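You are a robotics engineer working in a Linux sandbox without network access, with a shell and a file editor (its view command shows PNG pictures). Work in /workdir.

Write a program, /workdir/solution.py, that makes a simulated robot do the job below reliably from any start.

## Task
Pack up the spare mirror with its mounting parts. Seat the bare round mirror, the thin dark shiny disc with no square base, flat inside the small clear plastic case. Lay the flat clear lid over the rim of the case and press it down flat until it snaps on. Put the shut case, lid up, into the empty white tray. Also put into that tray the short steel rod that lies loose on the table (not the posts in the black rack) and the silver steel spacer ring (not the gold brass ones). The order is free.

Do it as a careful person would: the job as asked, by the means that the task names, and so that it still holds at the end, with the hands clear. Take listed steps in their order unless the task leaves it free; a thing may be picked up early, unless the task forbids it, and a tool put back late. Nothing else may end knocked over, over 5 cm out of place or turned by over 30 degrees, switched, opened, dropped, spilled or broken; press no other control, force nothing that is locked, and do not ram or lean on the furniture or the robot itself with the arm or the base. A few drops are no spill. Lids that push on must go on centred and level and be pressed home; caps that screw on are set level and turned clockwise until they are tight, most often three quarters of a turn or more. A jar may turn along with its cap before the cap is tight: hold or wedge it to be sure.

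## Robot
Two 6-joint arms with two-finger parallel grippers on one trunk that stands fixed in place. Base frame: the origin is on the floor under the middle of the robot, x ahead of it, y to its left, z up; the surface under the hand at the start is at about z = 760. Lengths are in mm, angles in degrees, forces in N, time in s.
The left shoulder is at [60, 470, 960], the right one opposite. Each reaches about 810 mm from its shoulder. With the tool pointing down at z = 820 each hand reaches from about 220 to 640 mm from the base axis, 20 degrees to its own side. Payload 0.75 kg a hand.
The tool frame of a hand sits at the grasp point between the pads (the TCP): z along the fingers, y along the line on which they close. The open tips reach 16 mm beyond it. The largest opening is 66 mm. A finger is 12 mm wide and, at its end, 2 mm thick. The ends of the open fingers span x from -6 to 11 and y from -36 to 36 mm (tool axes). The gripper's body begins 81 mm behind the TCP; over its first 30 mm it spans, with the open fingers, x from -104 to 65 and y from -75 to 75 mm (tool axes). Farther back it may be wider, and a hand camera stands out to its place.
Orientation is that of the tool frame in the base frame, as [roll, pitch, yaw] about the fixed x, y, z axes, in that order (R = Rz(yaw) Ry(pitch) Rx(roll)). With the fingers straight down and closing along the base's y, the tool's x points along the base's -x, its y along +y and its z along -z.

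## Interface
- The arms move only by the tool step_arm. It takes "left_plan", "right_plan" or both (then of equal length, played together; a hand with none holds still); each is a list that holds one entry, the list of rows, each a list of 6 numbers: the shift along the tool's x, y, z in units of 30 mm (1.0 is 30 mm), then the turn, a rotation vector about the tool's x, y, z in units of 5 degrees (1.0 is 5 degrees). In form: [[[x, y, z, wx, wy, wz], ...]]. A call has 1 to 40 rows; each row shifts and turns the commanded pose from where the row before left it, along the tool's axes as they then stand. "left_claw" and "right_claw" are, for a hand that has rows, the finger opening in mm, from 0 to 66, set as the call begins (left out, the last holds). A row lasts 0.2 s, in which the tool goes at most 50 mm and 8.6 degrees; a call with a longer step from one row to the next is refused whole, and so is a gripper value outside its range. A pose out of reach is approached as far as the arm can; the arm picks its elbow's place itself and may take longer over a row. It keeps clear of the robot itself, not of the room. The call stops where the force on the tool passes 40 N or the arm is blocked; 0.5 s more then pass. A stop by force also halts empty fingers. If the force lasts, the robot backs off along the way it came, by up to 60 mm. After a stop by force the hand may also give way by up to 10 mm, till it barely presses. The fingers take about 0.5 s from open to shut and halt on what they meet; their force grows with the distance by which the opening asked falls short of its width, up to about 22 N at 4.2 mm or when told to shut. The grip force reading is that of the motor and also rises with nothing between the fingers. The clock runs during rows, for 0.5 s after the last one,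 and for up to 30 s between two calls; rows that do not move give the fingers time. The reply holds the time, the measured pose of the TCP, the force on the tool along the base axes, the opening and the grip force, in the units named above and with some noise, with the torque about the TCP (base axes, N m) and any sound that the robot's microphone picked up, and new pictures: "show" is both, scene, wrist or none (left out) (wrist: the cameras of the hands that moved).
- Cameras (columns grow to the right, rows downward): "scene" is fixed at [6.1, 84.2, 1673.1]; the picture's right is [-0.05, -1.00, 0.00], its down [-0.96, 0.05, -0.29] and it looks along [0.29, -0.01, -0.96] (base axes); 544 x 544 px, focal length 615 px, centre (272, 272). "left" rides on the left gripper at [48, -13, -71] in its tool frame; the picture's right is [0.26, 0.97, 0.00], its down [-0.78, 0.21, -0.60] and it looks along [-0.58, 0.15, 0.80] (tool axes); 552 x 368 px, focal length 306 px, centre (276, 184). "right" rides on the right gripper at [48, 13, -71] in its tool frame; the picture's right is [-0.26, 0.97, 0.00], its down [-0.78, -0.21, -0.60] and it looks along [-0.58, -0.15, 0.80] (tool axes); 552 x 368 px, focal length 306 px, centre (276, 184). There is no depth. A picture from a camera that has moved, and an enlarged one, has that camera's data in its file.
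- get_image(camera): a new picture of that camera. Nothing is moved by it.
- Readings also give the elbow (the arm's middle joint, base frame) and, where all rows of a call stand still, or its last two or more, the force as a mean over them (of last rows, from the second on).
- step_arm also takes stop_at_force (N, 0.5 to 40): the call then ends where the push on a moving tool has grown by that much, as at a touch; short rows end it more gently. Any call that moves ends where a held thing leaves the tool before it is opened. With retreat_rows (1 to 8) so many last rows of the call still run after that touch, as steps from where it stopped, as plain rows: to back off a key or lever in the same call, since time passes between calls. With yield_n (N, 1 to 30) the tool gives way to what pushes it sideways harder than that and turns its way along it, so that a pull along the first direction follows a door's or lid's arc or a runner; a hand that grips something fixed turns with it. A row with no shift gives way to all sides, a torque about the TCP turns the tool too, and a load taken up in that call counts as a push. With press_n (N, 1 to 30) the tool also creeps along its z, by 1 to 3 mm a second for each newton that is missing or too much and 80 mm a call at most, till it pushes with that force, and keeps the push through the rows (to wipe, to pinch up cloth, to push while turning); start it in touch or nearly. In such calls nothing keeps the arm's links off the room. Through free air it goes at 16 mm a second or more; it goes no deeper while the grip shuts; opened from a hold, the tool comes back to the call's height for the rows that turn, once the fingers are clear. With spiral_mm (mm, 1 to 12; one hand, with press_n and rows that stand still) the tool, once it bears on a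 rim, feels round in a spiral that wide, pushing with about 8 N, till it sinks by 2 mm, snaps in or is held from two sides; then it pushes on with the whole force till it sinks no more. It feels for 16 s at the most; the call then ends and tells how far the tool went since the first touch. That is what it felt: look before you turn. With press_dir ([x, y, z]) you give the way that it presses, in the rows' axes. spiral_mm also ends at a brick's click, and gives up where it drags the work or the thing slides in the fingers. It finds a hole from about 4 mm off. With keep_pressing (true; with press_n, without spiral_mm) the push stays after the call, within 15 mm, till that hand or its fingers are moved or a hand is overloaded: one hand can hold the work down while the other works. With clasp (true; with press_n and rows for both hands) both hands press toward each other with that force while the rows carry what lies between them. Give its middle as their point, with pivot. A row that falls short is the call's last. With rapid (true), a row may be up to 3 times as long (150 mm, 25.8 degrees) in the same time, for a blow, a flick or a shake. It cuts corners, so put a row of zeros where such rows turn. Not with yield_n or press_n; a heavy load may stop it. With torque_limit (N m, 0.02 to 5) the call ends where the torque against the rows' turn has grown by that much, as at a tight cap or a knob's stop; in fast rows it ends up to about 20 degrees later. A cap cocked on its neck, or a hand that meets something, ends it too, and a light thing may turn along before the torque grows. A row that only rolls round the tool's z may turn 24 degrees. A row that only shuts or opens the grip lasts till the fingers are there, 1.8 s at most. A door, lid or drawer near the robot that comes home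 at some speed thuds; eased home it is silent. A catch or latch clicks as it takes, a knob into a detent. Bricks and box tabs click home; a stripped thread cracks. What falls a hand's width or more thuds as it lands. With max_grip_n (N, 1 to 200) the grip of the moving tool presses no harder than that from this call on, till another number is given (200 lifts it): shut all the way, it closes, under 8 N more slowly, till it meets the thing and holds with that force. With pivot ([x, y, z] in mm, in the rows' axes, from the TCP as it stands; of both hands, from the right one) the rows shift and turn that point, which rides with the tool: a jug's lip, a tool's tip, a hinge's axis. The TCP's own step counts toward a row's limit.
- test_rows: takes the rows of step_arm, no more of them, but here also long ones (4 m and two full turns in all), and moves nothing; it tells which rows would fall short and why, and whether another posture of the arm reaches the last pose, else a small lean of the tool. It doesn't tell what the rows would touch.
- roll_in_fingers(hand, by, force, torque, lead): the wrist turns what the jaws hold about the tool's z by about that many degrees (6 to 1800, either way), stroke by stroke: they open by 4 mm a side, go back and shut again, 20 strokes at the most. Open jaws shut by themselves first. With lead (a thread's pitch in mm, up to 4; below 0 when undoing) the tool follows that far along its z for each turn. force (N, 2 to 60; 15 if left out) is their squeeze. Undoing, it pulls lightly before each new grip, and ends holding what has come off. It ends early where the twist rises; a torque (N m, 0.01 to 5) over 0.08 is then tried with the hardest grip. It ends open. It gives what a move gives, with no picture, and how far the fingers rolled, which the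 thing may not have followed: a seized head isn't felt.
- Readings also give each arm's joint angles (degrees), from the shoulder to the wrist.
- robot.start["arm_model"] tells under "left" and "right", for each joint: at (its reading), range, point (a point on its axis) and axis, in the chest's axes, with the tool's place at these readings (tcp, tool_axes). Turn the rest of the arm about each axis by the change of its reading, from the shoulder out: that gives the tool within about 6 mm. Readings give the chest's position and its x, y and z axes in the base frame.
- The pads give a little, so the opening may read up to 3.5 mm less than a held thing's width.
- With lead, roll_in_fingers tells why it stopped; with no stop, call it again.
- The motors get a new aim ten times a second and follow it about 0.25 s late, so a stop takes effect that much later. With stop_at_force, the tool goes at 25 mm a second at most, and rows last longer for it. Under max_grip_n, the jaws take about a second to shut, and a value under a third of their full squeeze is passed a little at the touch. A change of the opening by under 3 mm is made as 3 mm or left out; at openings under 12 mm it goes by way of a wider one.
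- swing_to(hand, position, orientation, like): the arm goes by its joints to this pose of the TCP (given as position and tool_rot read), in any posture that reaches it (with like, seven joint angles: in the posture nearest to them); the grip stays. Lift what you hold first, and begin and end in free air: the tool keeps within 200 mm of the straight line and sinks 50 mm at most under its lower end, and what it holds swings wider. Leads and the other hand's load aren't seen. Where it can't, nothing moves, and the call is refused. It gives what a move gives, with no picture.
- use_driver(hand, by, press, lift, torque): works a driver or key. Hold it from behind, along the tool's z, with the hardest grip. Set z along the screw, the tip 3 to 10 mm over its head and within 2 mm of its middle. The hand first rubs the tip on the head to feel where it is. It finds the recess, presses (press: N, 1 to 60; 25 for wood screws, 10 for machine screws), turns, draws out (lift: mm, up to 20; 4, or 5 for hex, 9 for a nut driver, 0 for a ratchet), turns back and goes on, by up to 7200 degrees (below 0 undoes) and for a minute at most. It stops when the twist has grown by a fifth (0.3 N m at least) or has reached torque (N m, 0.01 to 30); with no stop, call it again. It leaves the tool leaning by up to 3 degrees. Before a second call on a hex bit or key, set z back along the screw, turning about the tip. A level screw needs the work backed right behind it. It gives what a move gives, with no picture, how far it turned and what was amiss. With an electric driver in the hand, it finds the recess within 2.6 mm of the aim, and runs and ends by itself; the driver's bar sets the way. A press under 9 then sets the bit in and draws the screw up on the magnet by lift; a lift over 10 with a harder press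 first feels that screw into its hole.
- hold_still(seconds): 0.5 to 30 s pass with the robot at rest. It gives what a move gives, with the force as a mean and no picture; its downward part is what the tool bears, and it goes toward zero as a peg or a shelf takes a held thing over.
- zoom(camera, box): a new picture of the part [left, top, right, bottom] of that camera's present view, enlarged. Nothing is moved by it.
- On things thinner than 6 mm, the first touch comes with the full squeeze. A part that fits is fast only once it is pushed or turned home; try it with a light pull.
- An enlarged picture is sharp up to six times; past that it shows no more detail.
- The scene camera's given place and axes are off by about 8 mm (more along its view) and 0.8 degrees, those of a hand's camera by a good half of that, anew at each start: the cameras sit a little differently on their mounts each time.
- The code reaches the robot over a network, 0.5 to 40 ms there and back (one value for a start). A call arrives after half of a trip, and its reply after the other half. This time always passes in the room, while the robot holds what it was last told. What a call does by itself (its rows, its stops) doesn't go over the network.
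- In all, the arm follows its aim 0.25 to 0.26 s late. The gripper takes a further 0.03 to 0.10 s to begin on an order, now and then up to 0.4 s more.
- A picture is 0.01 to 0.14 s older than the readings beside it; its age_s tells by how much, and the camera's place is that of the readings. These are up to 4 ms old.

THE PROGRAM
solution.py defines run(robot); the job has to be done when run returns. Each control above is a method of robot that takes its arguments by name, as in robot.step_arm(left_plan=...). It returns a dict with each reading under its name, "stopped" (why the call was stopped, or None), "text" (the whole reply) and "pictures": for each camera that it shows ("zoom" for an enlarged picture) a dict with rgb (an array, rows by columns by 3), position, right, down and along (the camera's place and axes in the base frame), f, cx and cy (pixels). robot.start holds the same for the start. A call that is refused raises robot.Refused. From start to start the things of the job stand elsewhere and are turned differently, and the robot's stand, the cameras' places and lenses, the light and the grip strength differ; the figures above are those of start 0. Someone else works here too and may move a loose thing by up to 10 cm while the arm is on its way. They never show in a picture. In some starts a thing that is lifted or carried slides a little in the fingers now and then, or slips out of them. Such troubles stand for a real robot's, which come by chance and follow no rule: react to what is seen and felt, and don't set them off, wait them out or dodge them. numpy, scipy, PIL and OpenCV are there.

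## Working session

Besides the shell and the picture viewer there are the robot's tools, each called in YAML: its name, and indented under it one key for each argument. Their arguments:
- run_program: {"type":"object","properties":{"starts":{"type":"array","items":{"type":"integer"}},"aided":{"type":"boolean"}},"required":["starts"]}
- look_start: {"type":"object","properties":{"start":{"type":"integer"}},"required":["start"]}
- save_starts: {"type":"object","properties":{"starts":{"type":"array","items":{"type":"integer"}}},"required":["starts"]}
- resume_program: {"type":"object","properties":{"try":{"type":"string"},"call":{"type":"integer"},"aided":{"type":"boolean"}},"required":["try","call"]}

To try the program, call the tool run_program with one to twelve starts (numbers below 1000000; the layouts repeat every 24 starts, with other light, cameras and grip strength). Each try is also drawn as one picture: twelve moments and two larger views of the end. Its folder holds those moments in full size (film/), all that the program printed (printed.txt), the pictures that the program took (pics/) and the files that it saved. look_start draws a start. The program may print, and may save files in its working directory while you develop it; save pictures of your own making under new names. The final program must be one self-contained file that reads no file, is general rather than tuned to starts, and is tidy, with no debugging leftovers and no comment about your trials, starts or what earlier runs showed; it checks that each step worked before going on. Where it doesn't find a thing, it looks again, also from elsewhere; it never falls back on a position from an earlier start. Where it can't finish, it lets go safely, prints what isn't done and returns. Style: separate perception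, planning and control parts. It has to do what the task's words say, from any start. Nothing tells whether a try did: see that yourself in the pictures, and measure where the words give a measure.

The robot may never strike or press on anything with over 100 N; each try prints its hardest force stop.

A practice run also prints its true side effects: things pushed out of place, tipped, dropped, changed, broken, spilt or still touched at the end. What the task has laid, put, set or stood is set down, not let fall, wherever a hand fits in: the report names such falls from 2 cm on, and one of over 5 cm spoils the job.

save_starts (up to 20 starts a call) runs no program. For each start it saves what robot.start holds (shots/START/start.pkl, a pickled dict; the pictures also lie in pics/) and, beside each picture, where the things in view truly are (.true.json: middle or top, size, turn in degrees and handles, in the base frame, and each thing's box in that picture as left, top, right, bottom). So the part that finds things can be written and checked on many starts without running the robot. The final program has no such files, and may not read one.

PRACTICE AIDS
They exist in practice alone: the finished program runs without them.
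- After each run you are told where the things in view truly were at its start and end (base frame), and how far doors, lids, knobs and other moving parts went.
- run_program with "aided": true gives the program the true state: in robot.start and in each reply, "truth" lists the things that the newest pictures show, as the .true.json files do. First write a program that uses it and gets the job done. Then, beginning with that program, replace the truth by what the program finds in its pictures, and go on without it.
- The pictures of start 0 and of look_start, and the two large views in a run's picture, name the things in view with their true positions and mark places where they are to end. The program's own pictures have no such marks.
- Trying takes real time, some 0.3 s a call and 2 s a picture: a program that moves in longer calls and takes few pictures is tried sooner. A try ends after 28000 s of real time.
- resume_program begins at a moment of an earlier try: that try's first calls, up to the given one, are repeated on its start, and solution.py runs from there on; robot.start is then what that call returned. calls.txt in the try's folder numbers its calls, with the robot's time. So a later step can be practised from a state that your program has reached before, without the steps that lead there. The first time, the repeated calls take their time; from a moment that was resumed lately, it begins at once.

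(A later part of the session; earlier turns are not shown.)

View /workdir/v/ends035.png

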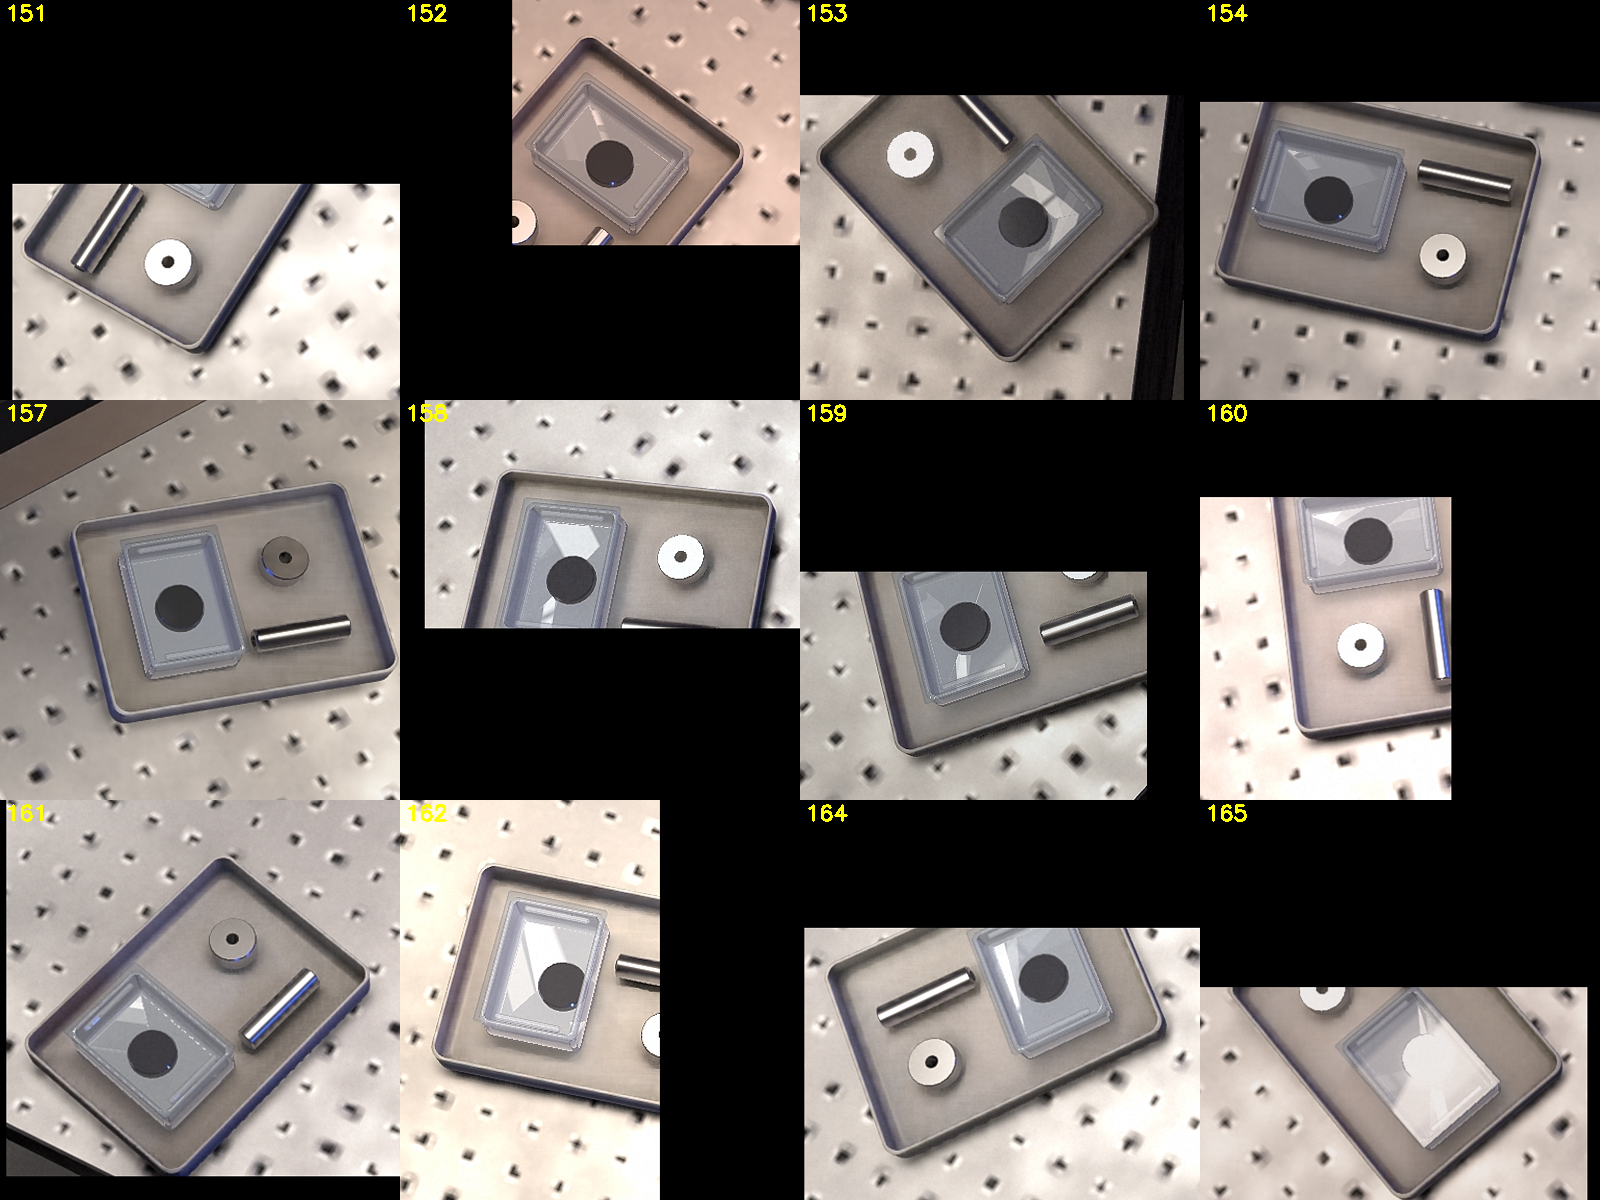

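```bash
cd /workdir; python3 - <<'E'
import cv2,numpy as np
d='runs/035_start162/pics/'
ims=[cv2.resize(cv2.imread(d+n+'.png'),(552,368)) for n in ('045_right','047_right','056_right','072_left','074_left','081_right')]
for im,n in zip(ims,(45,47,56,72,74,81)): cv2.putText(im,str(n),(5,20),0,0.7,(0,255,255),2)
cv2.imwrite('v/a.png',np.vstack([np.hstack(ims[:3]),np.hstack(ims[3:])]))
E
sed -n 40,66p runs/035_start162/calls.txt | cut -c1-200
```

```text
40 65.2 s step_arm
41 66.1 s step_arm
42 67.5 s step_arm
43 70.0 s step_arm
44 72.1 s step_arm
45 72.8 s step_arm
46 75.5 s step_arm
47 76.9 s step_arm
48 79.0 s step_arm
49 84.4 s step_arm
50 84.4 s get_image
51 84.5 s zoom
52 84.6 s zoom
53 84.7 s zoom
54 84.8 s zoom
55 84.9 s zoom
56 85.0 s zoom
57 91.1 s step_arm
58 91.8 s step_arm
59 94.8 s step_arm
60 95.6 s step_arm
61 97.5 s step_arm
62 103.6 s step_arm
63 109.6 s step_arm
64 110.3 s step_arm
65 112.1 s step_arm
66 112.8 s step_arm
```

View /workdir/v/a.png

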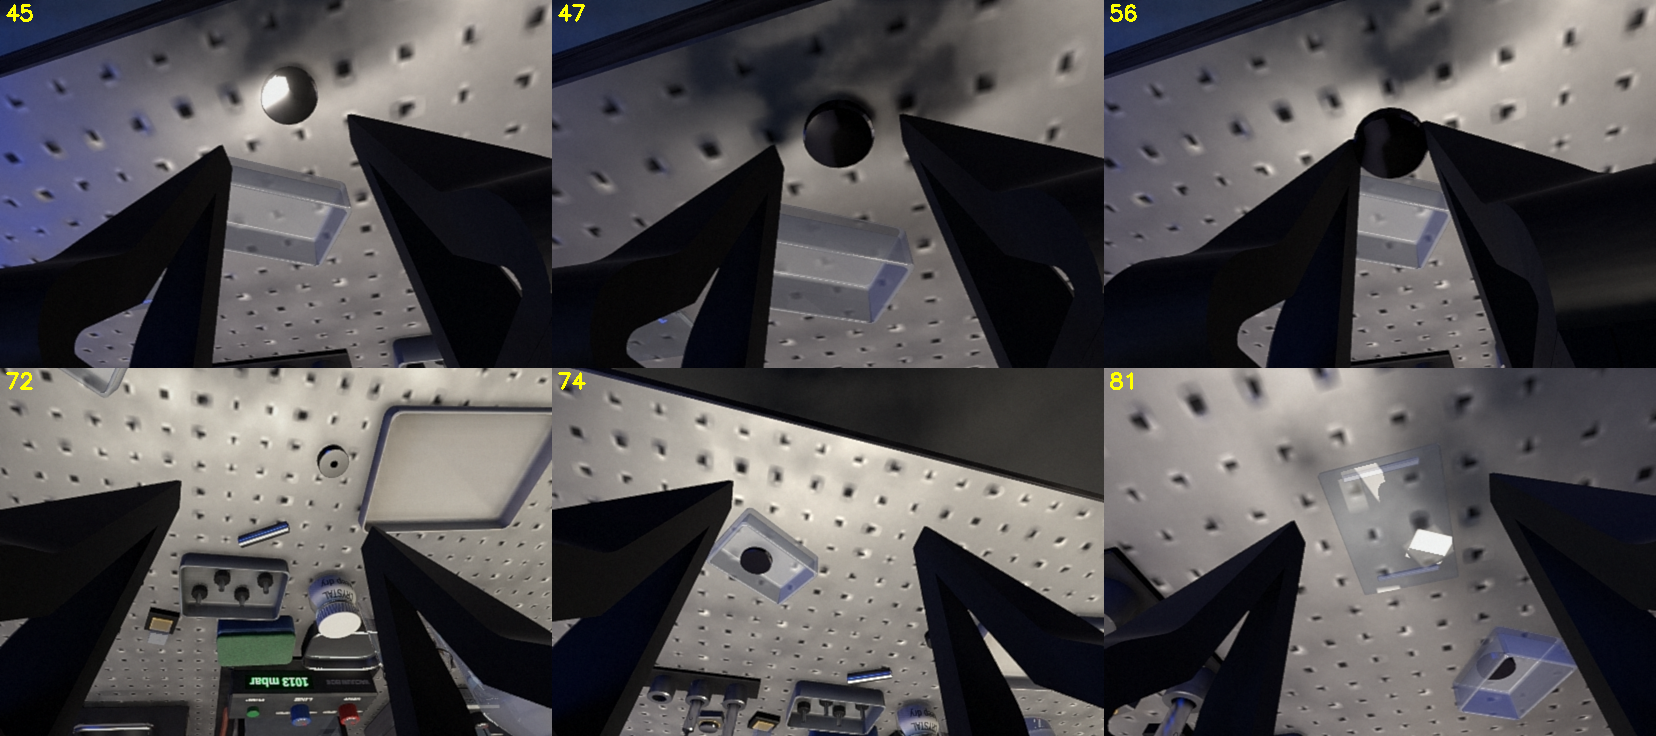

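run_program:
  starts: [167,168,169,170,171,172,173,174,179,180,187,214]

```text
start 167: the program ran to its end; ended at 372 s after 244 calls; force stops 0; side effects: none; picture: runs/036_start167/film.png
truly, at the start (base frame, mm): round mirror middle [294.0, -57.0, 763.0], turned 159.0 degrees; edge case top [350.0, -20.0, 764.0], turned -90.0 degrees; clear optics case middle [350.0, -20.0, 771.0], turned -90.0 degrees; drying tray top [307.0, 190.0, 761.0], turned -152.0 degrees; steel post middle [433.0, 30.0, 766.0], turned 23.0 degrees; drying tray middle [307.0, 190.0, 769.0], turned -152.0 degrees; steel spacer middle [285.0, 58.0, 765.0], turned -179.0 degrees; optics case lid middle [350.0, -140.0, 763.0], turned -90.0 degrees; upper mirror knob middle [517.0, -232.0, 862.0], turned to 0.0 degrees (shut 0.0, open 120.0); short optical post middle [510.0, -60.0, 791.0], turned -90.0 degrees; long optical post middle [510.0, -20.0, 803.0], turned -90.0 degrees; lower mirror knob middle [541.0, -208.0, 828.0], turned to 0.0 degrees (shut 0.0, open 120.0); post rack middle [510.0, -80.0, 773.0], turned -90.0 degrees; lid middle [535.0, 385.0, 943.0], turned -90.0 degrees; thumbscrew middle [532.0, 64.0, 775.0], turned -90.0 degrees; lid middle [520.0, 210.0, 810.0], turned -90.0 degrees
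truly, at the end (base frame, mm): round mirror middle [330.0, 204.0, 771.0], turned 96.0 degrees; edge case top [332.0, 204.0, 768.0], turned 118.0 degrees; clear optics case middle [332.0, 204.0, 775.0], turned 118.0 degrees; drying tray top [307.0, 190.0, 761.0], turned -152.0 degrees; steel post middle [288.0, 155.0, 770.0], turned 118.0 degrees; drying tray middle [307.0, 190.0, 769.0], turned -152.0 degrees; steel spacer middle [277.0, 194.0, 769.0], turned -150.0 degrees; waveplate lever middle [564.0, -428.0, 854.0], turned to -0.0 degrees (shut 0.0, open 46.0); cured mirror middle [483.0, -400.0, 768.0], turned -98.0 degrees; hex key middle [485.0, -540.0, 762.0], turned -90.0 degrees; filter wheel middle [584.0, -618.0, 845.0], turned to 0.0 degrees (shut 0.0, open 270.0); optics case lid middle [332.0, 204.0, 787.0], turned 118.0 degrees; lab beaker middle [535.0, 290.0, 807.0], turned -90.0 degrees; lid middle [520.0, 210.0, 810.0], turned -90.0 degrees; crystal jar middle [520.0, 210.0, 786.0], turned -90.0 degrees
truly, parts that move: upper mirror knob turns from 0 (shut) to 120 (open) degrees: 0 at the start, 0 to 0 on the way, 0 at the end; lower mirror knob turns from 0 (shut) to 120 (open) degrees: 0 at the start, 0 to 0 on the way, 0 at the end; waveplate lever turns from 0 (shut) to 46 (open) degrees: -0 at the start, -0 to -0 on the way, -0 at the end; filter wheel turns from 0 (shut) to 270 (open) degrees: 0 at the start, 0 to 0 on the way, 0 at the end
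the case is not where it was
the job is done

start 168: the program ran to its end; ended at 263 s after 174 calls; force stops 0; side effects: none; picture: runs/036_start168/film.png
truly, at the start (base frame, mm): round mirror middle [259.0, -66.0, 763.0], turned -166.0 degrees; edge case top [337.0, 15.0, 764.0], turned -5.0 degrees; clear optics case middle [337.0, 15.0, 771.0], turned -5.0 degrees; drying tray top [353.0, 292.0, 761.0], turned -177.0 degrees; steel post middle [357.0, 162.0, 766.0], turned 91.0 degrees; drying tray middle [353.0, 292.0, 769.0], turned -177.0 degrees; steel spacer middle [225.0, 101.0, 765.0], turned -66.0 degrees; lid middle [535.0, 385.0, 943.0], turned -90.0 degrees; optics case lid middle [350.0, -140.0, 763.0], turned -90.0 degrees; long optical post middle [510.0, -20.0, 803.0], turned -90.0 degrees; deionised water bottle middle [535.0, 385.0, 854.0], turned -90.0 degrees; short optical post middle [510.0, -60.0, 791.0], turned -90.0 degrees; post rack middle [510.0, -80.0, 773.0], turned -90.0 degrees; lower mirror knob middle [541.0, -208.0, 828.0], turned to 0.0 degrees (shut 0.0, open 120.0); lab beaker middle [535.0, 290.0, 807.0], turned -90.0 degrees; thumbscrew middle [508.0, 87.0, 775.0], turned -90.0 degrees
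truly, at the end (base frame, mm): round mirror middle [326.0, 291.0, 771.0], turned 15.0 degrees; edge case top [327.0, 291.0, 768.0], turned -88.0 degrees; clear optics case middle [327.0, 291.0, 775.0], turned -88.0 degrees; drying tray top [353.0, 292.0, 761.0], turned -178.0 degrees; steel post middle [387.0, 316.0, 770.0], turned 92.0 degrees; drying tray middle [353.0, 292.0, 769.0], turned -178.0 degrees; steel spacer middle [377.0, 276.0, 769.0], turned -68.0 degrees; lid middle [535.0, 385.0, 943.0], turned -90.0 degrees; waveplate lever middle [564.0, -428.0, 854.0], turned to -0.0 degrees (shut 0.0, open 46.0); optics case lid middle [327.0, 291.0, 787.0], turned 92.0 degrees; deionised water bottle middle [535.0, 385.0, 854.0], turned -90.0 degrees; cured mirror middle [483.0, -400.0, 768.0], turned -98.0 degrees; hex key middle [485.0, -540.0, 762.0], turned -90.0 degrees; filter wheel middle [584.0, -618.0, 845.0], turned to 0.0 degrees (shut 0.0, open 270.0); lab beaker middle [535.0, 290.0, 807.0], turned -90.0 degrees; lower mirror knob middle [541.0, -208.0, 828.0], turned to 0.0 degrees (shut 0.0, open 120.0)
truly, parts that move: lower mirror knob turns from 0 (shut) to 120 (open) degrees: 0 at the start, 0 to 0 on the way, 0 at the end; waveplate lever turns from 0 (shut) to 46 (open) degrees: -0 at the start, -0 to -0 on the way, -0 at the end; upper mirror knob turns from 0 (shut) to 120 (open) degrees: 0 at the start, 0 to 0 on the way, 0 at the end; filter wheel turns from 0 (shut) to 270 (open) degrees: 0 at the start, 0 to 0 on the way, 0 at the end
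the mirror is not where it was
the job is done

start 169: the program ran to its end; ended at 237 s after 155 calls; force stops 0; side effects: none; picture: runs/036_start169/film.png
truly, at the start (base frame, mm): round mirror middle [229.0, -42.0, 763.0], turned 43.0 degrees; edge case top [318.0, -22.0, 764.0], turned -25.0 degrees; clear optics case middle [318.0, -22.0, 771.0], turned -25.0 degrees; drying tray top [281.0, 209.0, 761.0], turned -121.0 degrees; steel post middle [416.0, 19.0, 766.0], turned -70.0 degrees; drying tray middle [281.0, 209.0, 769.0], turned -121.0 degrees; steel spacer middle [340.0, 49.0, 765.0], turned 122.0 degrees; optics case lid middle [350.0, -140.0, 763.0], turned -90.0 degrees; long optical post middle [510.0, -20.0, 803.0], turned -90.0 degrees; short optical post middle [510.0, -60.0, 791.0], turned -90.0 degrees; post rack middle [510.0, -80.0, 773.0], turned -90.0 degrees; upper mirror knob middle [517.0, -232.0, 862.0], turned to 0.0 degrees (shut 0.0, open 120.0); lid middle [535.0, 385.0, 943.0], turned -90.0 degrees; lid middle [520.0, 210.0, 810.0], turned -90.0 degrees; lower mirror knob middle [541.0, -208.0, 828.0], turned to 0.0 degrees (shut 0.0, open 120.0); thumbscrew middle [508.0, 87.0, 775.0], turned -90.0 degrees
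truly, at the end (base frame, mm): round mirror middle [265.0, 185.0, 771.0], turned 103.0 degrees; edge case top [266.0, 185.0, 768.0], turned -31.0 degrees; clear optics case middle [266.0, 185.0, 775.0], turned -31.0 degrees; drying tray top [281.0, 209.0, 761.0], turned -121.0 degrees; steel post middle [321.0, 222.0, 770.0], turned -31.0 degrees; drying tray middle [281.0, 209.0, 769.0], turned -121.0 degrees; steel spacer middle [284.0, 244.0, 769.0], turned 151.0 degrees; waveplate lever middle [564.0, -428.0, 854.0], turned to -0.0 degrees (shut 0.0, open 46.0); cured mirror middle [483.0, -400.0, 768.0], turned -98.0 degrees; hex key middle [485.0, -540.0, 762.0], turned -90.0 degrees; upper mirror knob middle [517.0, -232.0, 862.0], turned to 0.0 degrees (shut 0.0, open 120.0); filter wheel middle [584.0, -618.0, 845.0], turned to 0.0 degrees (shut 0.0, open 270.0); lab beaker middle [535.0, 290.0, 807.0], turned -90.0 degrees; beam shutter middle [560.0, -692.0, 865.0], slid to 0.0 (shut 0.0, open 25.0); optics case lid middle [266.0, 185.0, 787.0], turned 149.0 degrees; lower mirror knob middle [541.0, -208.0, 828.0], turned to 0.0 degrees (shut 0.0, open 120.0)
truly, parts that move: upper mirror knob turns from 0 (shut) to 120 (open) degrees: 0 at the start, 0 to 0 on the way, 0 at the end; lower mirror knob turns from 0 (shut) to 120 (open) degrees: 0 at the start, 0 to 0 on the way, 0 at the end; waveplate lever turns from 0 (shut) to 46 (open) degrees: -0 at the start, -0 to -0 on the way, -0 at the end; filter wheel turns from 0 (shut) to 270 (open) degrees: 0 at the start, 0 to 0 on the way, 0 at the end; beam shutter slides from 0 (shut) to 25 (open) mm: 0 at the start, 0 to 0 on the way, 0 at the end
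the job is done

start 170: the program ran to its end; ended at 388 s after 236 calls; force stops 0; side effects: none; picture: runs/036_start170/film.png
truly, at the start (base frame, mm): round mirror middle [229.0, -107.0, 763.0], turned -37.0 degrees; edge case top [339.0, 78.0, 764.0], turned -126.0 degrees; clear optics case middle [339.0, 78.0, 771.0], turned -126.0 degrees; drying tray top [392.0, 219.0, 761.0], turned 86.0 degrees; steel post middle [448.0, -49.0, 766.0], turned -60.0 degrees; drying tray middle [392.0, 219.0, 769.0], turned 86.0 degrees; steel spacer middle [278.0, 3.0, 765.0], turned 41.0 degrees; optics case lid middle [350.0, -140.0, 763.0], turned -90.0 degrees; long optical post middle [510.0, -20.0, 803.0], turned -90.0 degrees; short optical post middle [510.0, -60.0, 791.0], turned -90.0 degrees; post rack middle [510.0, -80.0, 773.0], turned -90.0 degrees; lid middle [535.0, 385.0, 943.0], turned -90.0 degrees; upper mirror knob middle [517.0, -232.0, 862.0], turned to 0.0 degrees (shut 0.0, open 120.0); lower mirror knob middle [541.0, -208.0, 828.0], turned to 0.0 degrees (shut 0.0, open 120.0); thumbscrew middle [508.0, 87.0, 775.0], turned -90.0 degrees; thumbscrew middle [532.0, 64.0, 775.0], turned -90.0 degrees
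truly, at the end (base frame, mm): round mirror middle [392.0, 243.0, 771.0], turned -135.0 degrees; edge case top [395.0, 247.0, 768.0], turned 176.0 degrees; clear optics case middle [395.0, 247.0, 775.0], turned 176.0 degrees; drying tray top [392.0, 219.0, 761.0], turned 86.0 degrees; steel post middle [414.0, 184.0, 770.0], turned -4.0 degrees; drying tray middle [392.0, 219.0, 769.0], turned 86.0 degrees; steel spacer middle [373.0, 180.0, 769.0], turned 97.0 degrees; lid middle [535.0, 385.0, 943.0], turned -90.0 degrees; waveplate lever middle [564.0, -429.0, 854.0], turned to -0.0 degrees (shut 0.0, open 46.0); cured mirror middle [483.0, -400.0, 768.0], turned -98.0 degrees; hex key middle [485.0, -540.0, 762.0], turned -90.0 degrees; deionised water bottle middle [535.0, 385.0, 854.0], turned -90.0 degrees; upper mirror knob middle [517.0, -232.0, 862.0], turned to 0.0 degrees (shut 0.0, open 120.0); filter wheel middle [584.0, -618.0, 845.0], turned to 0.0 degrees (shut 0.0, open 270.0); optics case lid middle [395.0, 247.0, 787.0], turned 176.0 degrees; lower mirror knob middle [541.0, -208.0, 828.0], turned to 0.0 degrees (shut 0.0, open 120.0)
truly, parts that move: upper mirror knob turns from 0 (shut) to 120 (open) degrees: 0 at the start, 0 to 0 on the way, 0 at the end; lower mirror knob turns from 0 (shut) to 120 (open) degrees: 0 at the start, 0 to 0 on the way, 0 at the end; waveplate lever turns from 0 (shut) to 46 (open) degrees: -0 at the start, -0 to -0 on the way, -0 at the end; filter wheel turns from 0 (shut) to 270 (open) degrees: 0 at the start, 0 to 0 on the way, 0 at the end
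the left arm was stopped: stopped in row 9 (left hand): the held thing left the tool; the commanded pose is now the measured one
the job is done

start 171: the program ran to its end; ended at 281 s after 175 calls; force stops 0; side effects: none; picture: runs/036_start171/film.png
truly, at the start (base frame, mm): round mirror middle [258.0, -41.0, 763.0], turned 149.0 degrees; edge case top [386.0, -26.0, 764.0], turned -102.0 degrees; clear optics case middle [386.0, -26.0, 771.0], turned -102.0 degrees; drying tray top [327.0, 306.0, 761.0], turned 65.0 degrees; steel post middle [456.0, 186.0, 766.0], turned 174.0 degrees; drying tray middle [327.0, 306.0, 769.0], turned 65.0 degrees; steel spacer middle [349.0, 55.0, 765.0], turned 172.0 degrees; lid middle [535.0, 385.0, 943.0], turned -90.0 degrees; optics case lid middle [350.0, -140.0, 763.0], turned -90.0 degrees; long optical post middle [510.0, -20.0, 803.0], turned -90.0 degrees; short optical post middle [510.0, -60.0, 791.0], turned -90.0 degrees; post rack middle [510.0, -80.0, 773.0], turned -90.0 degrees; lid middle [520.0, 210.0, 810.0], turned -90.0 degrees; deionised water bottle middle [535.0, 385.0, 854.0], turned -90.0 degrees; lab beaker middle [535.0, 290.0, 807.0], turned -90.0 degrees; lower mirror knob middle [541.0, -208.0, 828.0], turned to 0.0 degrees (shut 0.0, open 120.0)
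truly, at the end (base frame, mm): round mirror middle [315.0, 281.0, 771.0], turned -89.0 degrees; edge case top [315.0, 281.0, 768.0], turned 154.0 degrees; clear optics case middle [315.0, 281.0, 775.0], turned 154.0 degrees; drying tray top [327.0, 306.0, 761.0], turned 65.0 degrees; steel post middle [366.0, 324.0, 770.0], turned 155.0 degrees; drying tray middle [327.0, 306.0, 769.0], turned 65.0 degrees; steel spacer middle [330.0, 350.0, 769.0], turned -109.0 degrees; waveplate lever middle [564.0, -428.0, 854.0], turned to -0.0 degrees (shut 0.0, open 46.0); cured mirror middle [483.0, -400.0, 768.0], turned -98.0 degrees; optics case lid middle [315.0, 281.0, 787.0], turned 154.0 degrees; deionised water bottle middle [535.0, 385.0, 854.0], turned -90.0 degrees; hex key middle [485.0, -540.0, 762.0], turned -90.0 degrees; filter wheel middle [584.0, -618.0, 845.0], turned to 0.0 degrees (shut 0.0, open 270.0); lab beaker middle [535.0, 290.0, 807.0], turned -90.0 degrees; lid middle [520.0, 210.0, 810.0], turned -90.0 degrees; crystal jar middle [520.0, 210.0, 786.0], turned -90.0 degrees
truly, parts that move: lower mirror knob turns from 0 (shut) to 120 (open) degrees: 0 at the start, 0 to 0 on the way, 0 at the end; waveplate lever turns from 0 (shut) to 46 (open) degrees: -0 at the start, -0 to -0 on the way, -0 at the end; upper mirror knob turns from 0 (shut) to 120 (open) degrees: 0 at the start, 0 to 0 on the way, 0 at the end; filter wheel turns from 0 (shut) to 270 (open) degrees: 0 at the start, 0 to 0 on the way, 0 at the end
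the job is done

start 172: the program ran to its end; ended at 282 s after 182 calls; force stops 0; side effects: none; picture: runs/036_start172/film.png
truly, at the start (base frame, mm): round mirror middle [225.0, -63.0, 763.0], turned -105.0 degrees; edge case top [378.0, -26.0, 764.0], turned -163.0 degrees; clear optics case middle [378.0, -26.0, 771.0], turned -163.0 degrees; drying tray top [393.0, 250.0, 761.0], turned 12.0 degrees; steel post middle [293.0, 143.0, 766.0], turned -174.0 degrees; drying tray middle [393.0, 250.0, 769.0], turned 12.0 degrees; steel spacer middle [391.0, 133.0, 765.0], turned -174.0 degrees; optics case lid middle [350.0, -140.0, 763.0], turned -90.0 degrees; lid middle [535.0, 385.0, 943.0], turned -90.0 degrees; long optical post middle [510.0, -20.0, 803.0], turned -90.0 degrees; short optical post middle [510.0, -60.0, 791.0], turned -90.0 degrees; upper mirror knob middle [517.0, -232.0, 862.0], turned to 0.0 degrees (shut 0.0, open 120.0); post rack middle [510.0, -80.0, 773.0], turned -90.0 degrees; deionised water bottle middle [535.0, 385.0, 854.0], turned -90.0 degrees; lower mirror knob middle [541.0, -208.0, 828.0], turned to 0.0 degrees (shut 0.0, open 120.0); lid middle [520.0, 210.0, 810.0], turned -90.0 degrees
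truly, at the end (base frame, mm): round mirror middle [368.0, 243.0, 771.0], turned -110.0 degrees; edge case top [367.0, 243.0, 768.0], turned 102.0 degrees; clear optics case middle [367.0, 243.0, 775.0], turned 102.0 degrees; drying tray top [393.0, 250.0, 761.0], turned 12.0 degrees; steel post middle [431.0, 229.0, 770.0], turned -78.0 degrees; drying tray middle [393.0, 250.0, 769.0], turned 12.0 degrees; steel spacer middle [414.0, 271.0, 769.0], turned 138.0 degrees; waveplate lever middle [564.0, -428.0, 854.0], turned to -0.0 degrees (shut 0.0, open 46.0); deionised water bottle middle [535.0, 385.0, 854.0], turned -90.0 degrees; cured mirror middle [483.0, -400.0, 768.0], turned -98.0 degrees; hex key middle [485.0, -540.0, 762.0], turned -90.0 degrees; optics case lid middle [367.0, 243.0, 787.0], turned 101.0 degrees; upper mirror knob middle [517.0, -232.0, 862.0], turned to 0.0 degrees (shut 0.0, open 120.0); filter wheel middle [584.0, -618.0, 845.0], turned to 0.0 degrees (shut 0.0, open 270.0); lab beaker middle [535.0, 290.0, 807.0], turned -90.0 degrees; lower mirror knob middle [541.0, -208.0, 828.0], turned to 0.0 degrees (shut 0.0, open 120.0)
truly, parts that move: upper mirror knob turns from 0 (shut) to 120 (open) degrees: 0 at the start, 0 to 0 on the way, 0 at the end; lower mirror knob turns from 0 (shut) to 120 (open) degrees: 0 at the start, 0 to 0 on the way, 0 at the end; waveplate lever turns from 0 (shut) to 46 (open) degrees: -0 at the start, -0 to -0 on the way, -0 at the end; filter wheel turns from 0 (shut) to 270 (open) degrees: 0 at the start, 0 to 0 on the way, 0 at the end
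the job is done

start 173: the program ran to its end; ended at 270 s after 177 calls; force stops 0; side effects: none; picture: runs/036_start173/film.png
truly, at the start (base frame, mm): round mirror middle [317.0, -63.0, 763.0], turned 11.0 degrees; edge case top [404.0, -46.0, 764.0], turned 67.0 degrees; clear optics case middle [404.0, -46.0, 771.0], turned 67.0 degrees; drying tray top [362.0, 221.0, 761.0], turned 158.0 degrees; steel post middle [352.0, 60.0, 766.0], turned -100.0 degrees; drying tray middle [362.0, 221.0, 769.0], turned 158.0 degrees; steel spacer middle [280.0, 62.0, 765.0], turned 27.0 degrees; lid middle [535.0, 385.0, 943.0], turned -90.0 degrees; deionised water bottle middle [535.0, 385.0, 854.0], turned -90.0 degrees; lab beaker middle [535.0, 290.0, 807.0], turned -90.0 degrees; optics case lid middle [350.0, -140.0, 763.0], turned -90.0 degrees; lid middle [520.0, 210.0, 810.0], turned -90.0 degrees; long optical post middle [510.0, -20.0, 803.0], turned -90.0 degrees; short optical post middle [510.0, -60.0, 791.0], turned -90.0 degrees; upper mirror knob middle [517.0, -232.0, 862.0], turned to 0.0 degrees (shut 0.0, open 120.0); crystal jar middle [520.0, 210.0, 786.0], turned -90.0 degrees
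truly, at the end (base frame, mm): round mirror middle [336.0, 232.0, 771.0], turned -148.0 degrees; edge case top [336.0, 232.0, 768.0], turned 68.0 degrees; clear optics case middle [336.0, 232.0, 775.0], turned 68.0 degrees; drying tray top [362.0, 221.0, 761.0], turned 158.0 degrees; steel post middle [402.0, 234.0, 770.0], turned -112.0 degrees; drying tray middle [362.0, 221.0, 769.0], turned 158.0 degrees; steel spacer middle [393.0, 190.0, 769.0], turned 94.0 degrees; lid middle [535.0, 385.0, 943.0], turned -90.0 degrees; waveplate lever middle [564.0, -428.0, 854.0], turned to -0.0 degrees (shut 0.0, open 46.0); cured mirror middle [483.0, -400.0, 768.0], turned -98.0 degrees; deionised water bottle middle [535.0, 385.0, 854.0], turned -90.0 degrees; hex key middle [485.0, -540.0, 762.0], turned -90.0 degrees; upper mirror knob middle [517.0, -232.0, 862.0], turned to 0.0 degrees (shut 0.0, open 120.0); optics case lid middle [336.0, 232.0, 787.0], turned -112.0 degrees; filter wheel middle [584.0, -618.0, 845.0], turned to 0.0 degrees (shut 0.0, open 270.0); lab beaker middle [535.0, 290.0, 807.0], turned -90.0 degrees
truly, parts that move: upper mirror knob turns from 0 (shut) to 120 (open) degrees: 0 at the start, 0 to 0 on the way, 0 at the end; lower mirror knob turns from 0 (shut) to 120 (open) degrees: 0 at the start, 0 to 0 on the way, 0 at the end; waveplate lever turns from 0 (shut) to 46 (open) degrees: -0 at the start, -0 to -0 on the way, -0 at the end; filter wheel turns from 0 (shut) to 270 (open) degrees: 0 at the start, 0 to 0 on the way, 0 at the end
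the job is done

start 174: the program ran to its end; ended at 279 s after 170 calls; force stops 0; side effects: none; picture: runs/036_start174/film.png
truly, at the start (base frame, mm): round mirror middle [293.0, -100.0, 763.0], turned 147.0 degrees; edge case top [424.0, -81.0, 764.0], turned -93.0 degrees; clear optics case middle [424.0, -81.0, 771.0], turned -93.0 degrees; drying tray top [380.0, 182.0, 761.0], turned 168.0 degrees; steel post middle [357.0, 80.0, 766.0], turned 104.0 degrees; drying tray middle [380.0, 182.0, 769.0], turned 168.0 degrees; steel spacer middle [291.0, 23.0, 765.0], turned 114.0 degrees; upper mirror knob middle [517.0, -232.0, 862.0], turned to 0.0 degrees (shut 0.0, open 120.0); optics case lid middle [350.0, -140.0, 763.0], turned -90.0 degrees; lower mirror knob middle [541.0, -208.0, 828.0], turned to 0.0 degrees (shut 0.0, open 120.0); short optical post middle [510.0, -60.0, 791.0], turned -90.0 degrees; long optical post middle [510.0, -20.0, 803.0], turned -90.0 degrees; post rack middle [510.0, -80.0, 773.0], turned -90.0 degrees; lid middle [520.0, 210.0, 810.0], turned -90.0 degrees; freshly glued mirror middle [600.0, -50.0, 768.0], turned -80.0 degrees; thumbscrew middle [508.0, 133.0, 775.0], turned -90.0 degrees
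truly, at the end (base frame, mm): round mirror middle [354.0, 188.0, 771.0], turned -45.0 degrees; edge case top [354.0, 187.0, 768.0], turned -102.0 degrees; clear optics case middle [354.0, 187.0, 775.0], turned -102.0 degrees; drying tray top [380.0, 182.0, 761.0], turned 168.0 degrees; steel post middle [407.0, 154.0, 770.0], turned 78.0 degrees; drying tray middle [380.0, 182.0, 769.0], turned 168.0 degrees; steel spacer middle [424.0, 197.0, 769.0], turned 162.0 degrees; waveplate lever middle [564.0, -428.0, 854.0], turned to -0.0 degrees (shut 0.0, open 46.0); cured mirror middle [483.0, -400.0, 768.0], turned -98.0 degrees; deionised water bottle middle [535.0, 385.0, 854.0], turned -90.0 degrees; hex key middle [485.0, -540.0, 762.0], turned -90.0 degrees; upper mirror knob middle [517.0, -232.0, 862.0], turned to 0.0 degrees (shut 0.0, open 120.0); filter wheel middle [584.0, -618.0, 845.0], turned to 0.0 degrees (shut 0.0, open 270.0); lab beaker middle [535.0, 290.0, 807.0], turned -90.0 degrees; optics case lid middle [354.0, 187.0, 787.0], turned -102.0 degrees; lower mirror knob middle [541.0, -208.0, 828.0], turned to 0.0 degrees (shut 0.0, open 120.0)
truly, parts that move: upper mirror knob turns from 0 (shut) to 120 (open) degrees: 0 at the start, 0 to 0 on the way, 0 at the end; lower mirror knob turns from 0 (shut) to 120 (open) degrees: 0 at the start, 0 to 0 on the way, 0 at the end; waveplate lever turns from 0 (shut) to 46 (open) degrees: -0 at the start, -0 to -0 on the way, -0 at the end; filter wheel turns from 0 (shut) to 270 (open) degrees: 0 at the start, 0 to 0 on the way, 0 at the end
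the job is done

start 179: the program ran to its end; ended at 268 s after 174 calls; force stops 0; side effects: none; picture: runs/036_start179/film.png
truly, at the start (base frame, mm): round mirror middle [254.0, -101.0, 763.0], turned 4.0 degrees; edge case top [418.0, -21.0, 764.0], turned -49.0 degrees; clear optics case middle [418.0, -21.0, 771.0], turned -49.0 degrees; drying tray top [322.0, 294.0, 761.0], turned -8.0 degrees; steel post middle [417.0, 99.0, 766.0], turned 138.0 degrees; drying tray middle [322.0, 294.0, 769.0], turned -8.0 degrees; steel spacer middle [218.0, 17.0, 765.0], turned -73.0 degrees; optics case lid middle [350.0, -140.0, 763.0], turned -90.0 degrees; long optical post middle [510.0, -20.0, 803.0], turned -90.0 degrees; lid middle [535.0, 385.0, 943.0], turned -90.0 degrees; short optical post middle [510.0, -60.0, 791.0], turned -90.0 degrees; upper mirror knob middle [517.0, -232.0, 862.0], turned to 0.0 degrees (shut 0.0, open 120.0); post rack middle [510.0, -80.0, 773.0], turned -90.0 degrees; lower mirror knob middle [541.0, -208.0, 828.0], turned to 0.0 degrees (shut 0.0, open 120.0); thumbscrew middle [508.0, 87.0, 775.0], turned -90.0 degrees; lid middle [520.0, 210.0, 810.0], turned -90.0 degrees
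truly, at the end (base frame, mm): round mirror middle [294.0, 299.0, 771.0], turned 174.0 degrees; edge case top [294.0, 298.0, 768.0], turned 82.0 degrees; clear optics case middle [294.0, 298.0, 775.0], turned 82.0 degrees; drying tray top [322.0, 294.0, 761.0], turned -8.0 degrees; steel post middle [350.0, 263.0, 770.0], turned 82.0 degrees; drying tray middle [322.0, 294.0, 769.0], turned -8.0 degrees; steel spacer middle [365.0, 305.0, 769.0], turned -82.0 degrees; optics case lid middle [294.0, 298.0, 787.0], turned -98.0 degrees; waveplate lever middle [564.0, -428.0, 854.0], turned to -0.0 degrees (shut 0.0, open 46.0); cured mirror middle [483.0, -400.0, 768.0], turned -98.0 degrees; deionised water bottle middle [535.0, 385.0, 854.0], turned -90.0 degrees; hex key middle [485.0, -540.0, 762.0], turned -90.0 degrees; upper mirror knob middle [517.0, -232.0, 862.0], turned to 0.0 degrees (shut 0.0, open 120.0); filter wheel middle [584.0, -618.0, 845.0], turned to 0.0 degrees (shut 0.0, open 270.0); lab beaker middle [535.0, 290.0, 807.0], turned -90.0 degrees; lower mirror knob middle [541.0, -208.0, 828.0], turned to 0.0 degrees (shut 0.0, open 120.0)
truly, parts that move: upper mirror knob turns from 0 (shut) to 120 (open) degrees: 0 at the start, 0 to 0 on the way, 0 at the end; lower mirror knob turns from 0 (shut) to 120 (open) degrees: 0 at the start, 0 to 0 on the way, 0 at the end; waveplate lever turns from 0 (shut) to 46 (open) degrees: -0 at the start, -0 to -0 on the way, -0 at the end; filter wheel turns from 0 (shut) to 270 (open) degrees: 0 at the start, 0 to 0 on the way, 0 at the end
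the job is done

start 180: the program ran to its end; ended at 270 s after 174 calls; force stops 0; side effects: none; picture: runs/036_start180/film.png
truly, at the start (base frame, mm): round mirror middle [222.0, 127.0, 763.0], turned -2.0 degrees; edge case top [279.0, 22.0, 764.0], turned -172.0 degrees; clear optics case middle [279.0, 22.0, 771.0], turned -172.0 degrees; drying tray top [265.0, 345.0, 761.0], turned 5.0 degrees; steel post middle [414.0, 204.0, 766.0], turned 173.0 degrees; drying tray middle [265.0, 345.0, 769.0], turned 5.0 degrees; steel spacer middle [319.0, 120.0, 765.0], turned -164.0 degrees; lid middle [535.0, 435.0, 943.0], turned -90.0 degrees; optics case lid middle [350.0, -90.0, 763.0], turned -90.0 degrees; long optical post middle [510.0, 30.0, 803.0], turned -90.0 degrees; short optical post middle [510.0, -10.0, 791.0], turned -90.0 degrees; deionised water bottle middle [535.0, 435.0, 854.0], turned -90.0 degrees; post rack middle [510.0, -30.0, 773.0], turned -90.0 degrees; lid middle [520.0, 260.0, 810.0], turned -90.0 degrees; lab beaker middle [535.0, 340.0, 807.0], turned -90.0 degrees; thumbscrew middle [508.0, 137.0, 775.0], turned -90.0 degrees
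truly, at the end (base frame, mm): round mirror middle [294.0, 347.0, 771.0], turned -176.0 degrees; edge case top [294.0, 348.0, 768.0], turned 95.0 degrees; clear optics case middle [294.0, 348.0, 775.0], turned 95.0 degrees; drying tray top [265.0, 345.0, 761.0], turned 5.0 degrees; steel post middle [227.0, 364.0, 770.0], turned 94.0 degrees; drying tray middle [265.0, 345.0, 769.0], turned 5.0 degrees; steel spacer middle [242.0, 326.0, 769.0], turned -159.0 degrees; lid middle [535.0, 435.0, 943.0], turned -90.0 degrees; optics case lid middle [294.0, 348.0, 787.0], turned 94.0 degrees; deionised water bottle middle [535.0, 435.0, 854.0], turned -90.0 degrees; hex key middle [485.0, -490.0, 762.0], turned -90.0 degrees; waveplate lever middle [564.0, -378.0, 854.0], turned to -0.0 degrees (shut 0.0, open 46.0); cured mirror middle [483.0, -350.0, 768.0], turned -98.0 degrees; filter wheel middle [584.0, -568.0, 845.0], turned to 0.0 degrees (shut 0.0, open 270.0); beam shutter middle [560.0, -642.0, 865.0], slid to 0.0 (shut 0.0, open 25.0); lab beaker middle [535.0, 340.0, 807.0], turned -90.0 degrees
truly, parts that move: upper mirror knob turns from 0 (shut) to 120 (open) degrees: 0 at the start, 0 to 0 on the way, 0 at the end; waveplate lever turns from 0 (shut) to 46 (open) degrees: -0 at the start, -0 to -0 on the way, -0 at the end; lower mirror knob turns from 0 (shut) to 120 (open) degrees: 0 at the start, 0 to 0 on the way, 0 at the end; filter wheel turns from 0 (shut) to 270 (open) degrees: 0 at the start, 0 to 0 on the way, 0 at the end; beam shutter slides from 0 (shut) to 25 (open) mm: 0 at the start, 0 to 0 on the way, 0 at the end
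the mirror is not where it was
the job is done

start 187: the program ran to its end; ended at 301 s after 188 calls; force stops 0; side effects: none; picture: runs/036_start187/film.png
truly, at the start (base frame, mm): round mirror middle [245.0, -4.0, 763.0], turned 109.0 degrees; edge case top [425.0, -8.0, 764.0], turned 178.0 degrees; clear optics case middle [425.0, -8.0, 771.0], turned 178.0 degrees; drying tray top [368.0, 225.0, 761.0], turned 175.0 degrees; steel post middle [411.0, 60.0, 766.0], turned 108.0 degrees; drying tray middle [368.0, 225.0, 769.0], turned 175.0 degrees; steel spacer middle [314.0, 10.0, 765.0], turned 46.0 degrees; lid middle [535.0, 385.0, 943.0], turned -90.0 degrees; lid middle [520.0, 210.0, 810.0], turned -90.0 degrees; lab beaker middle [535.0, 290.0, 807.0], turned -90.0 degrees; crystal jar middle [520.0, 210.0, 786.0], turned -90.0 degrees; deionised water bottle middle [535.0, 385.0, 854.0], turned -90.0 degrees; thumbscrew middle [508.0, 133.0, 775.0], turned -90.0 degrees; thumbscrew middle [532.0, 110.0, 775.0], turned -90.0 degrees; thumbscrew middle [508.0, 87.0, 775.0], turned -90.0 degrees; screw tray middle [520.0, 100.0, 771.0], turned -90.0 degrees
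truly, at the end (base frame, mm): round mirror middle [341.0, 226.0, 771.0], turned 103.0 degrees; edge case top [340.0, 232.0, 768.0], turned 175.0 degrees; clear optics case middle [340.0, 232.0, 775.0], turned 175.0 degrees; drying tray top [368.0, 225.0, 761.0], turned 175.0 degrees; steel post middle [404.0, 199.0, 770.0], turned 85.0 degrees; drying tray middle [368.0, 225.0, 769.0], turned 175.0 degrees; steel spacer middle [409.0, 240.0, 769.0], turned 55.0 degrees; waveplate lever middle [564.0, -428.0, 854.0], turned to -0.0 degrees (shut 0.0, open 46.0); cured mirror middle [483.0, -400.0, 768.0], turned -98.0 degrees; hex key middle [485.0, -540.0, 762.0], turned -90.0 degrees; deionised water bottle middle [535.0, 385.0, 854.0], turned -90.0 degrees; upper mirror knob middle [517.0, -232.0, 862.0], turned to 0.0 degrees (shut 0.0, open 120.0); optics case lid middle [340.0, 232.0, 787.0], turned 175.0 degrees; filter wheel middle [584.0, -618.0, 845.0], turned to 0.0 degrees (shut 0.0, open 270.0); lab beaker middle [535.0, 290.0, 807.0], turned -90.0 degrees; lower mirror knob middle [541.0, -208.0, 828.0], turned to 0.0 degrees (shut 0.0, open 120.0)
truly, parts that move: upper mirror knob turns from 0 (shut) to 120 (open) degrees: 0 at the start, 0 to 0 on the way, 0 at the end; lower mirror knob turns from 0 (shut) to 120 (open) degrees: 0 at the start, 0 to 0 on the way, 0 at the end; waveplate lever turns from 0 (shut) to 46 (open) degrees: -0 at the start, -0 to -0 on the way, -0 at the end; filter wheel turns from 0 (shut) to 270 (open) degrees: 0 at the start, 0 to 0 on the way, 0 at the end
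the job is done

start 214: the program ran to its end; ended at 334 s after 218 calls; force stops 0; side effects: none; picture: runs/036_start214/film.png
truly, at the start (base frame, mm): round mirror middle [247.0, -49.0, 763.0], turned 132.0 degrees; edge case top [434.0, 21.0, 764.0], turned 50.0 degrees; clear optics case middle [434.0, 21.0, 771.0], turned 50.0 degrees; drying tray top [383.0, 333.0, 761.0], turned -178.0 degrees; steel post middle [314.0, 66.0, 766.0], turned 41.0 degrees; drying tray middle [383.0, 333.0, 769.0], turned -178.0 degrees; steel spacer middle [335.0, 211.0, 765.0], turned -97.0 degrees; lid middle [535.0, 435.0, 943.0], turned -90.0 degrees; optics case lid middle [350.0, -90.0, 763.0], turned -90.0 degrees; lid middle [520.0, 260.0, 810.0], turned -90.0 degrees; deionised water bottle middle [535.0, 435.0, 854.0], turned -90.0 degrees; lab beaker middle [535.0, 340.0, 807.0], turned -90.0 degrees; crystal jar middle [520.0, 260.0, 786.0], turned -90.0 degrees; upper mirror knob middle [517.0, -182.0, 862.0], turned to 0.0 degrees (shut 0.0, open 120.0); long optical post middle [510.0, 30.0, 803.0], turned -90.0 degrees; short optical post middle [510.0, -10.0, 791.0], turned -90.0 degrees
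truly, at the end (base frame, mm): round mirror middle [355.0, 329.0, 771.0], turned 83.0 degrees; edge case top [356.0, 330.0, 768.0], turned -88.0 degrees; clear optics case middle [356.0, 330.0, 775.0], turned -88.0 degrees; drying tray top [383.0, 333.0, 761.0], turned -178.0 degrees; steel post middle [413.0, 357.0, 770.0], turned 92.0 degrees; drying tray middle [383.0, 333.0, 769.0], turned -178.0 degrees; steel spacer middle [409.0, 318.0, 769.0], turned -100.0 degrees; optics case lid middle [356.0, 330.0, 787.0], turned 92.0 degrees; deionised water bottle middle [535.0, 435.0, 854.0], turned -90.0 degrees; hex key middle [485.0, -490.0, 762.0], turned -90.0 degrees; waveplate lever middle [564.0, -379.0, 854.0], turned to -0.0 degrees (shut 0.0, open 46.0); cured mirror middle [483.0, -350.0, 768.0], turned -98.0 degrees; filter wheel middle [584.0, -568.0, 845.0], turned to 0.0 degrees (shut 0.0, open 270.0); beam shutter middle [560.0, -642.0, 865.0], slid to 0.0 (shut 0.0, open 25.0); lab beaker middle [535.0, 340.0, 807.0], turned -90.0 degrees; lid middle [520.0, 260.0, 810.0], turned -90.0 degrees
truly, parts that move: upper mirror knob turns from 0 (shut) to 120 (open) degrees: 0 at the start, 0 to 0 on the way, 0 at the end; lower mirror knob turns from 0 (shut) to 120 (open) degrees: 0 at the start, 0 to 0 on the way, 0 at the end; waveplate lever turns from 0 (shut) to 46 (open) degrees: -0 at the start, -0 to -0 on the way, -0 at the end; filter wheel turns from 0 (shut) to 270 (open) degrees: 0 at the start, 0 to 0 on the way, 0 at the end; beam shutter slides from 0 (shut) to 25 (open) mm: 0 at the start, 0 to 0 on the way, 0 at the end
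the case is not where it was
the job is done
```

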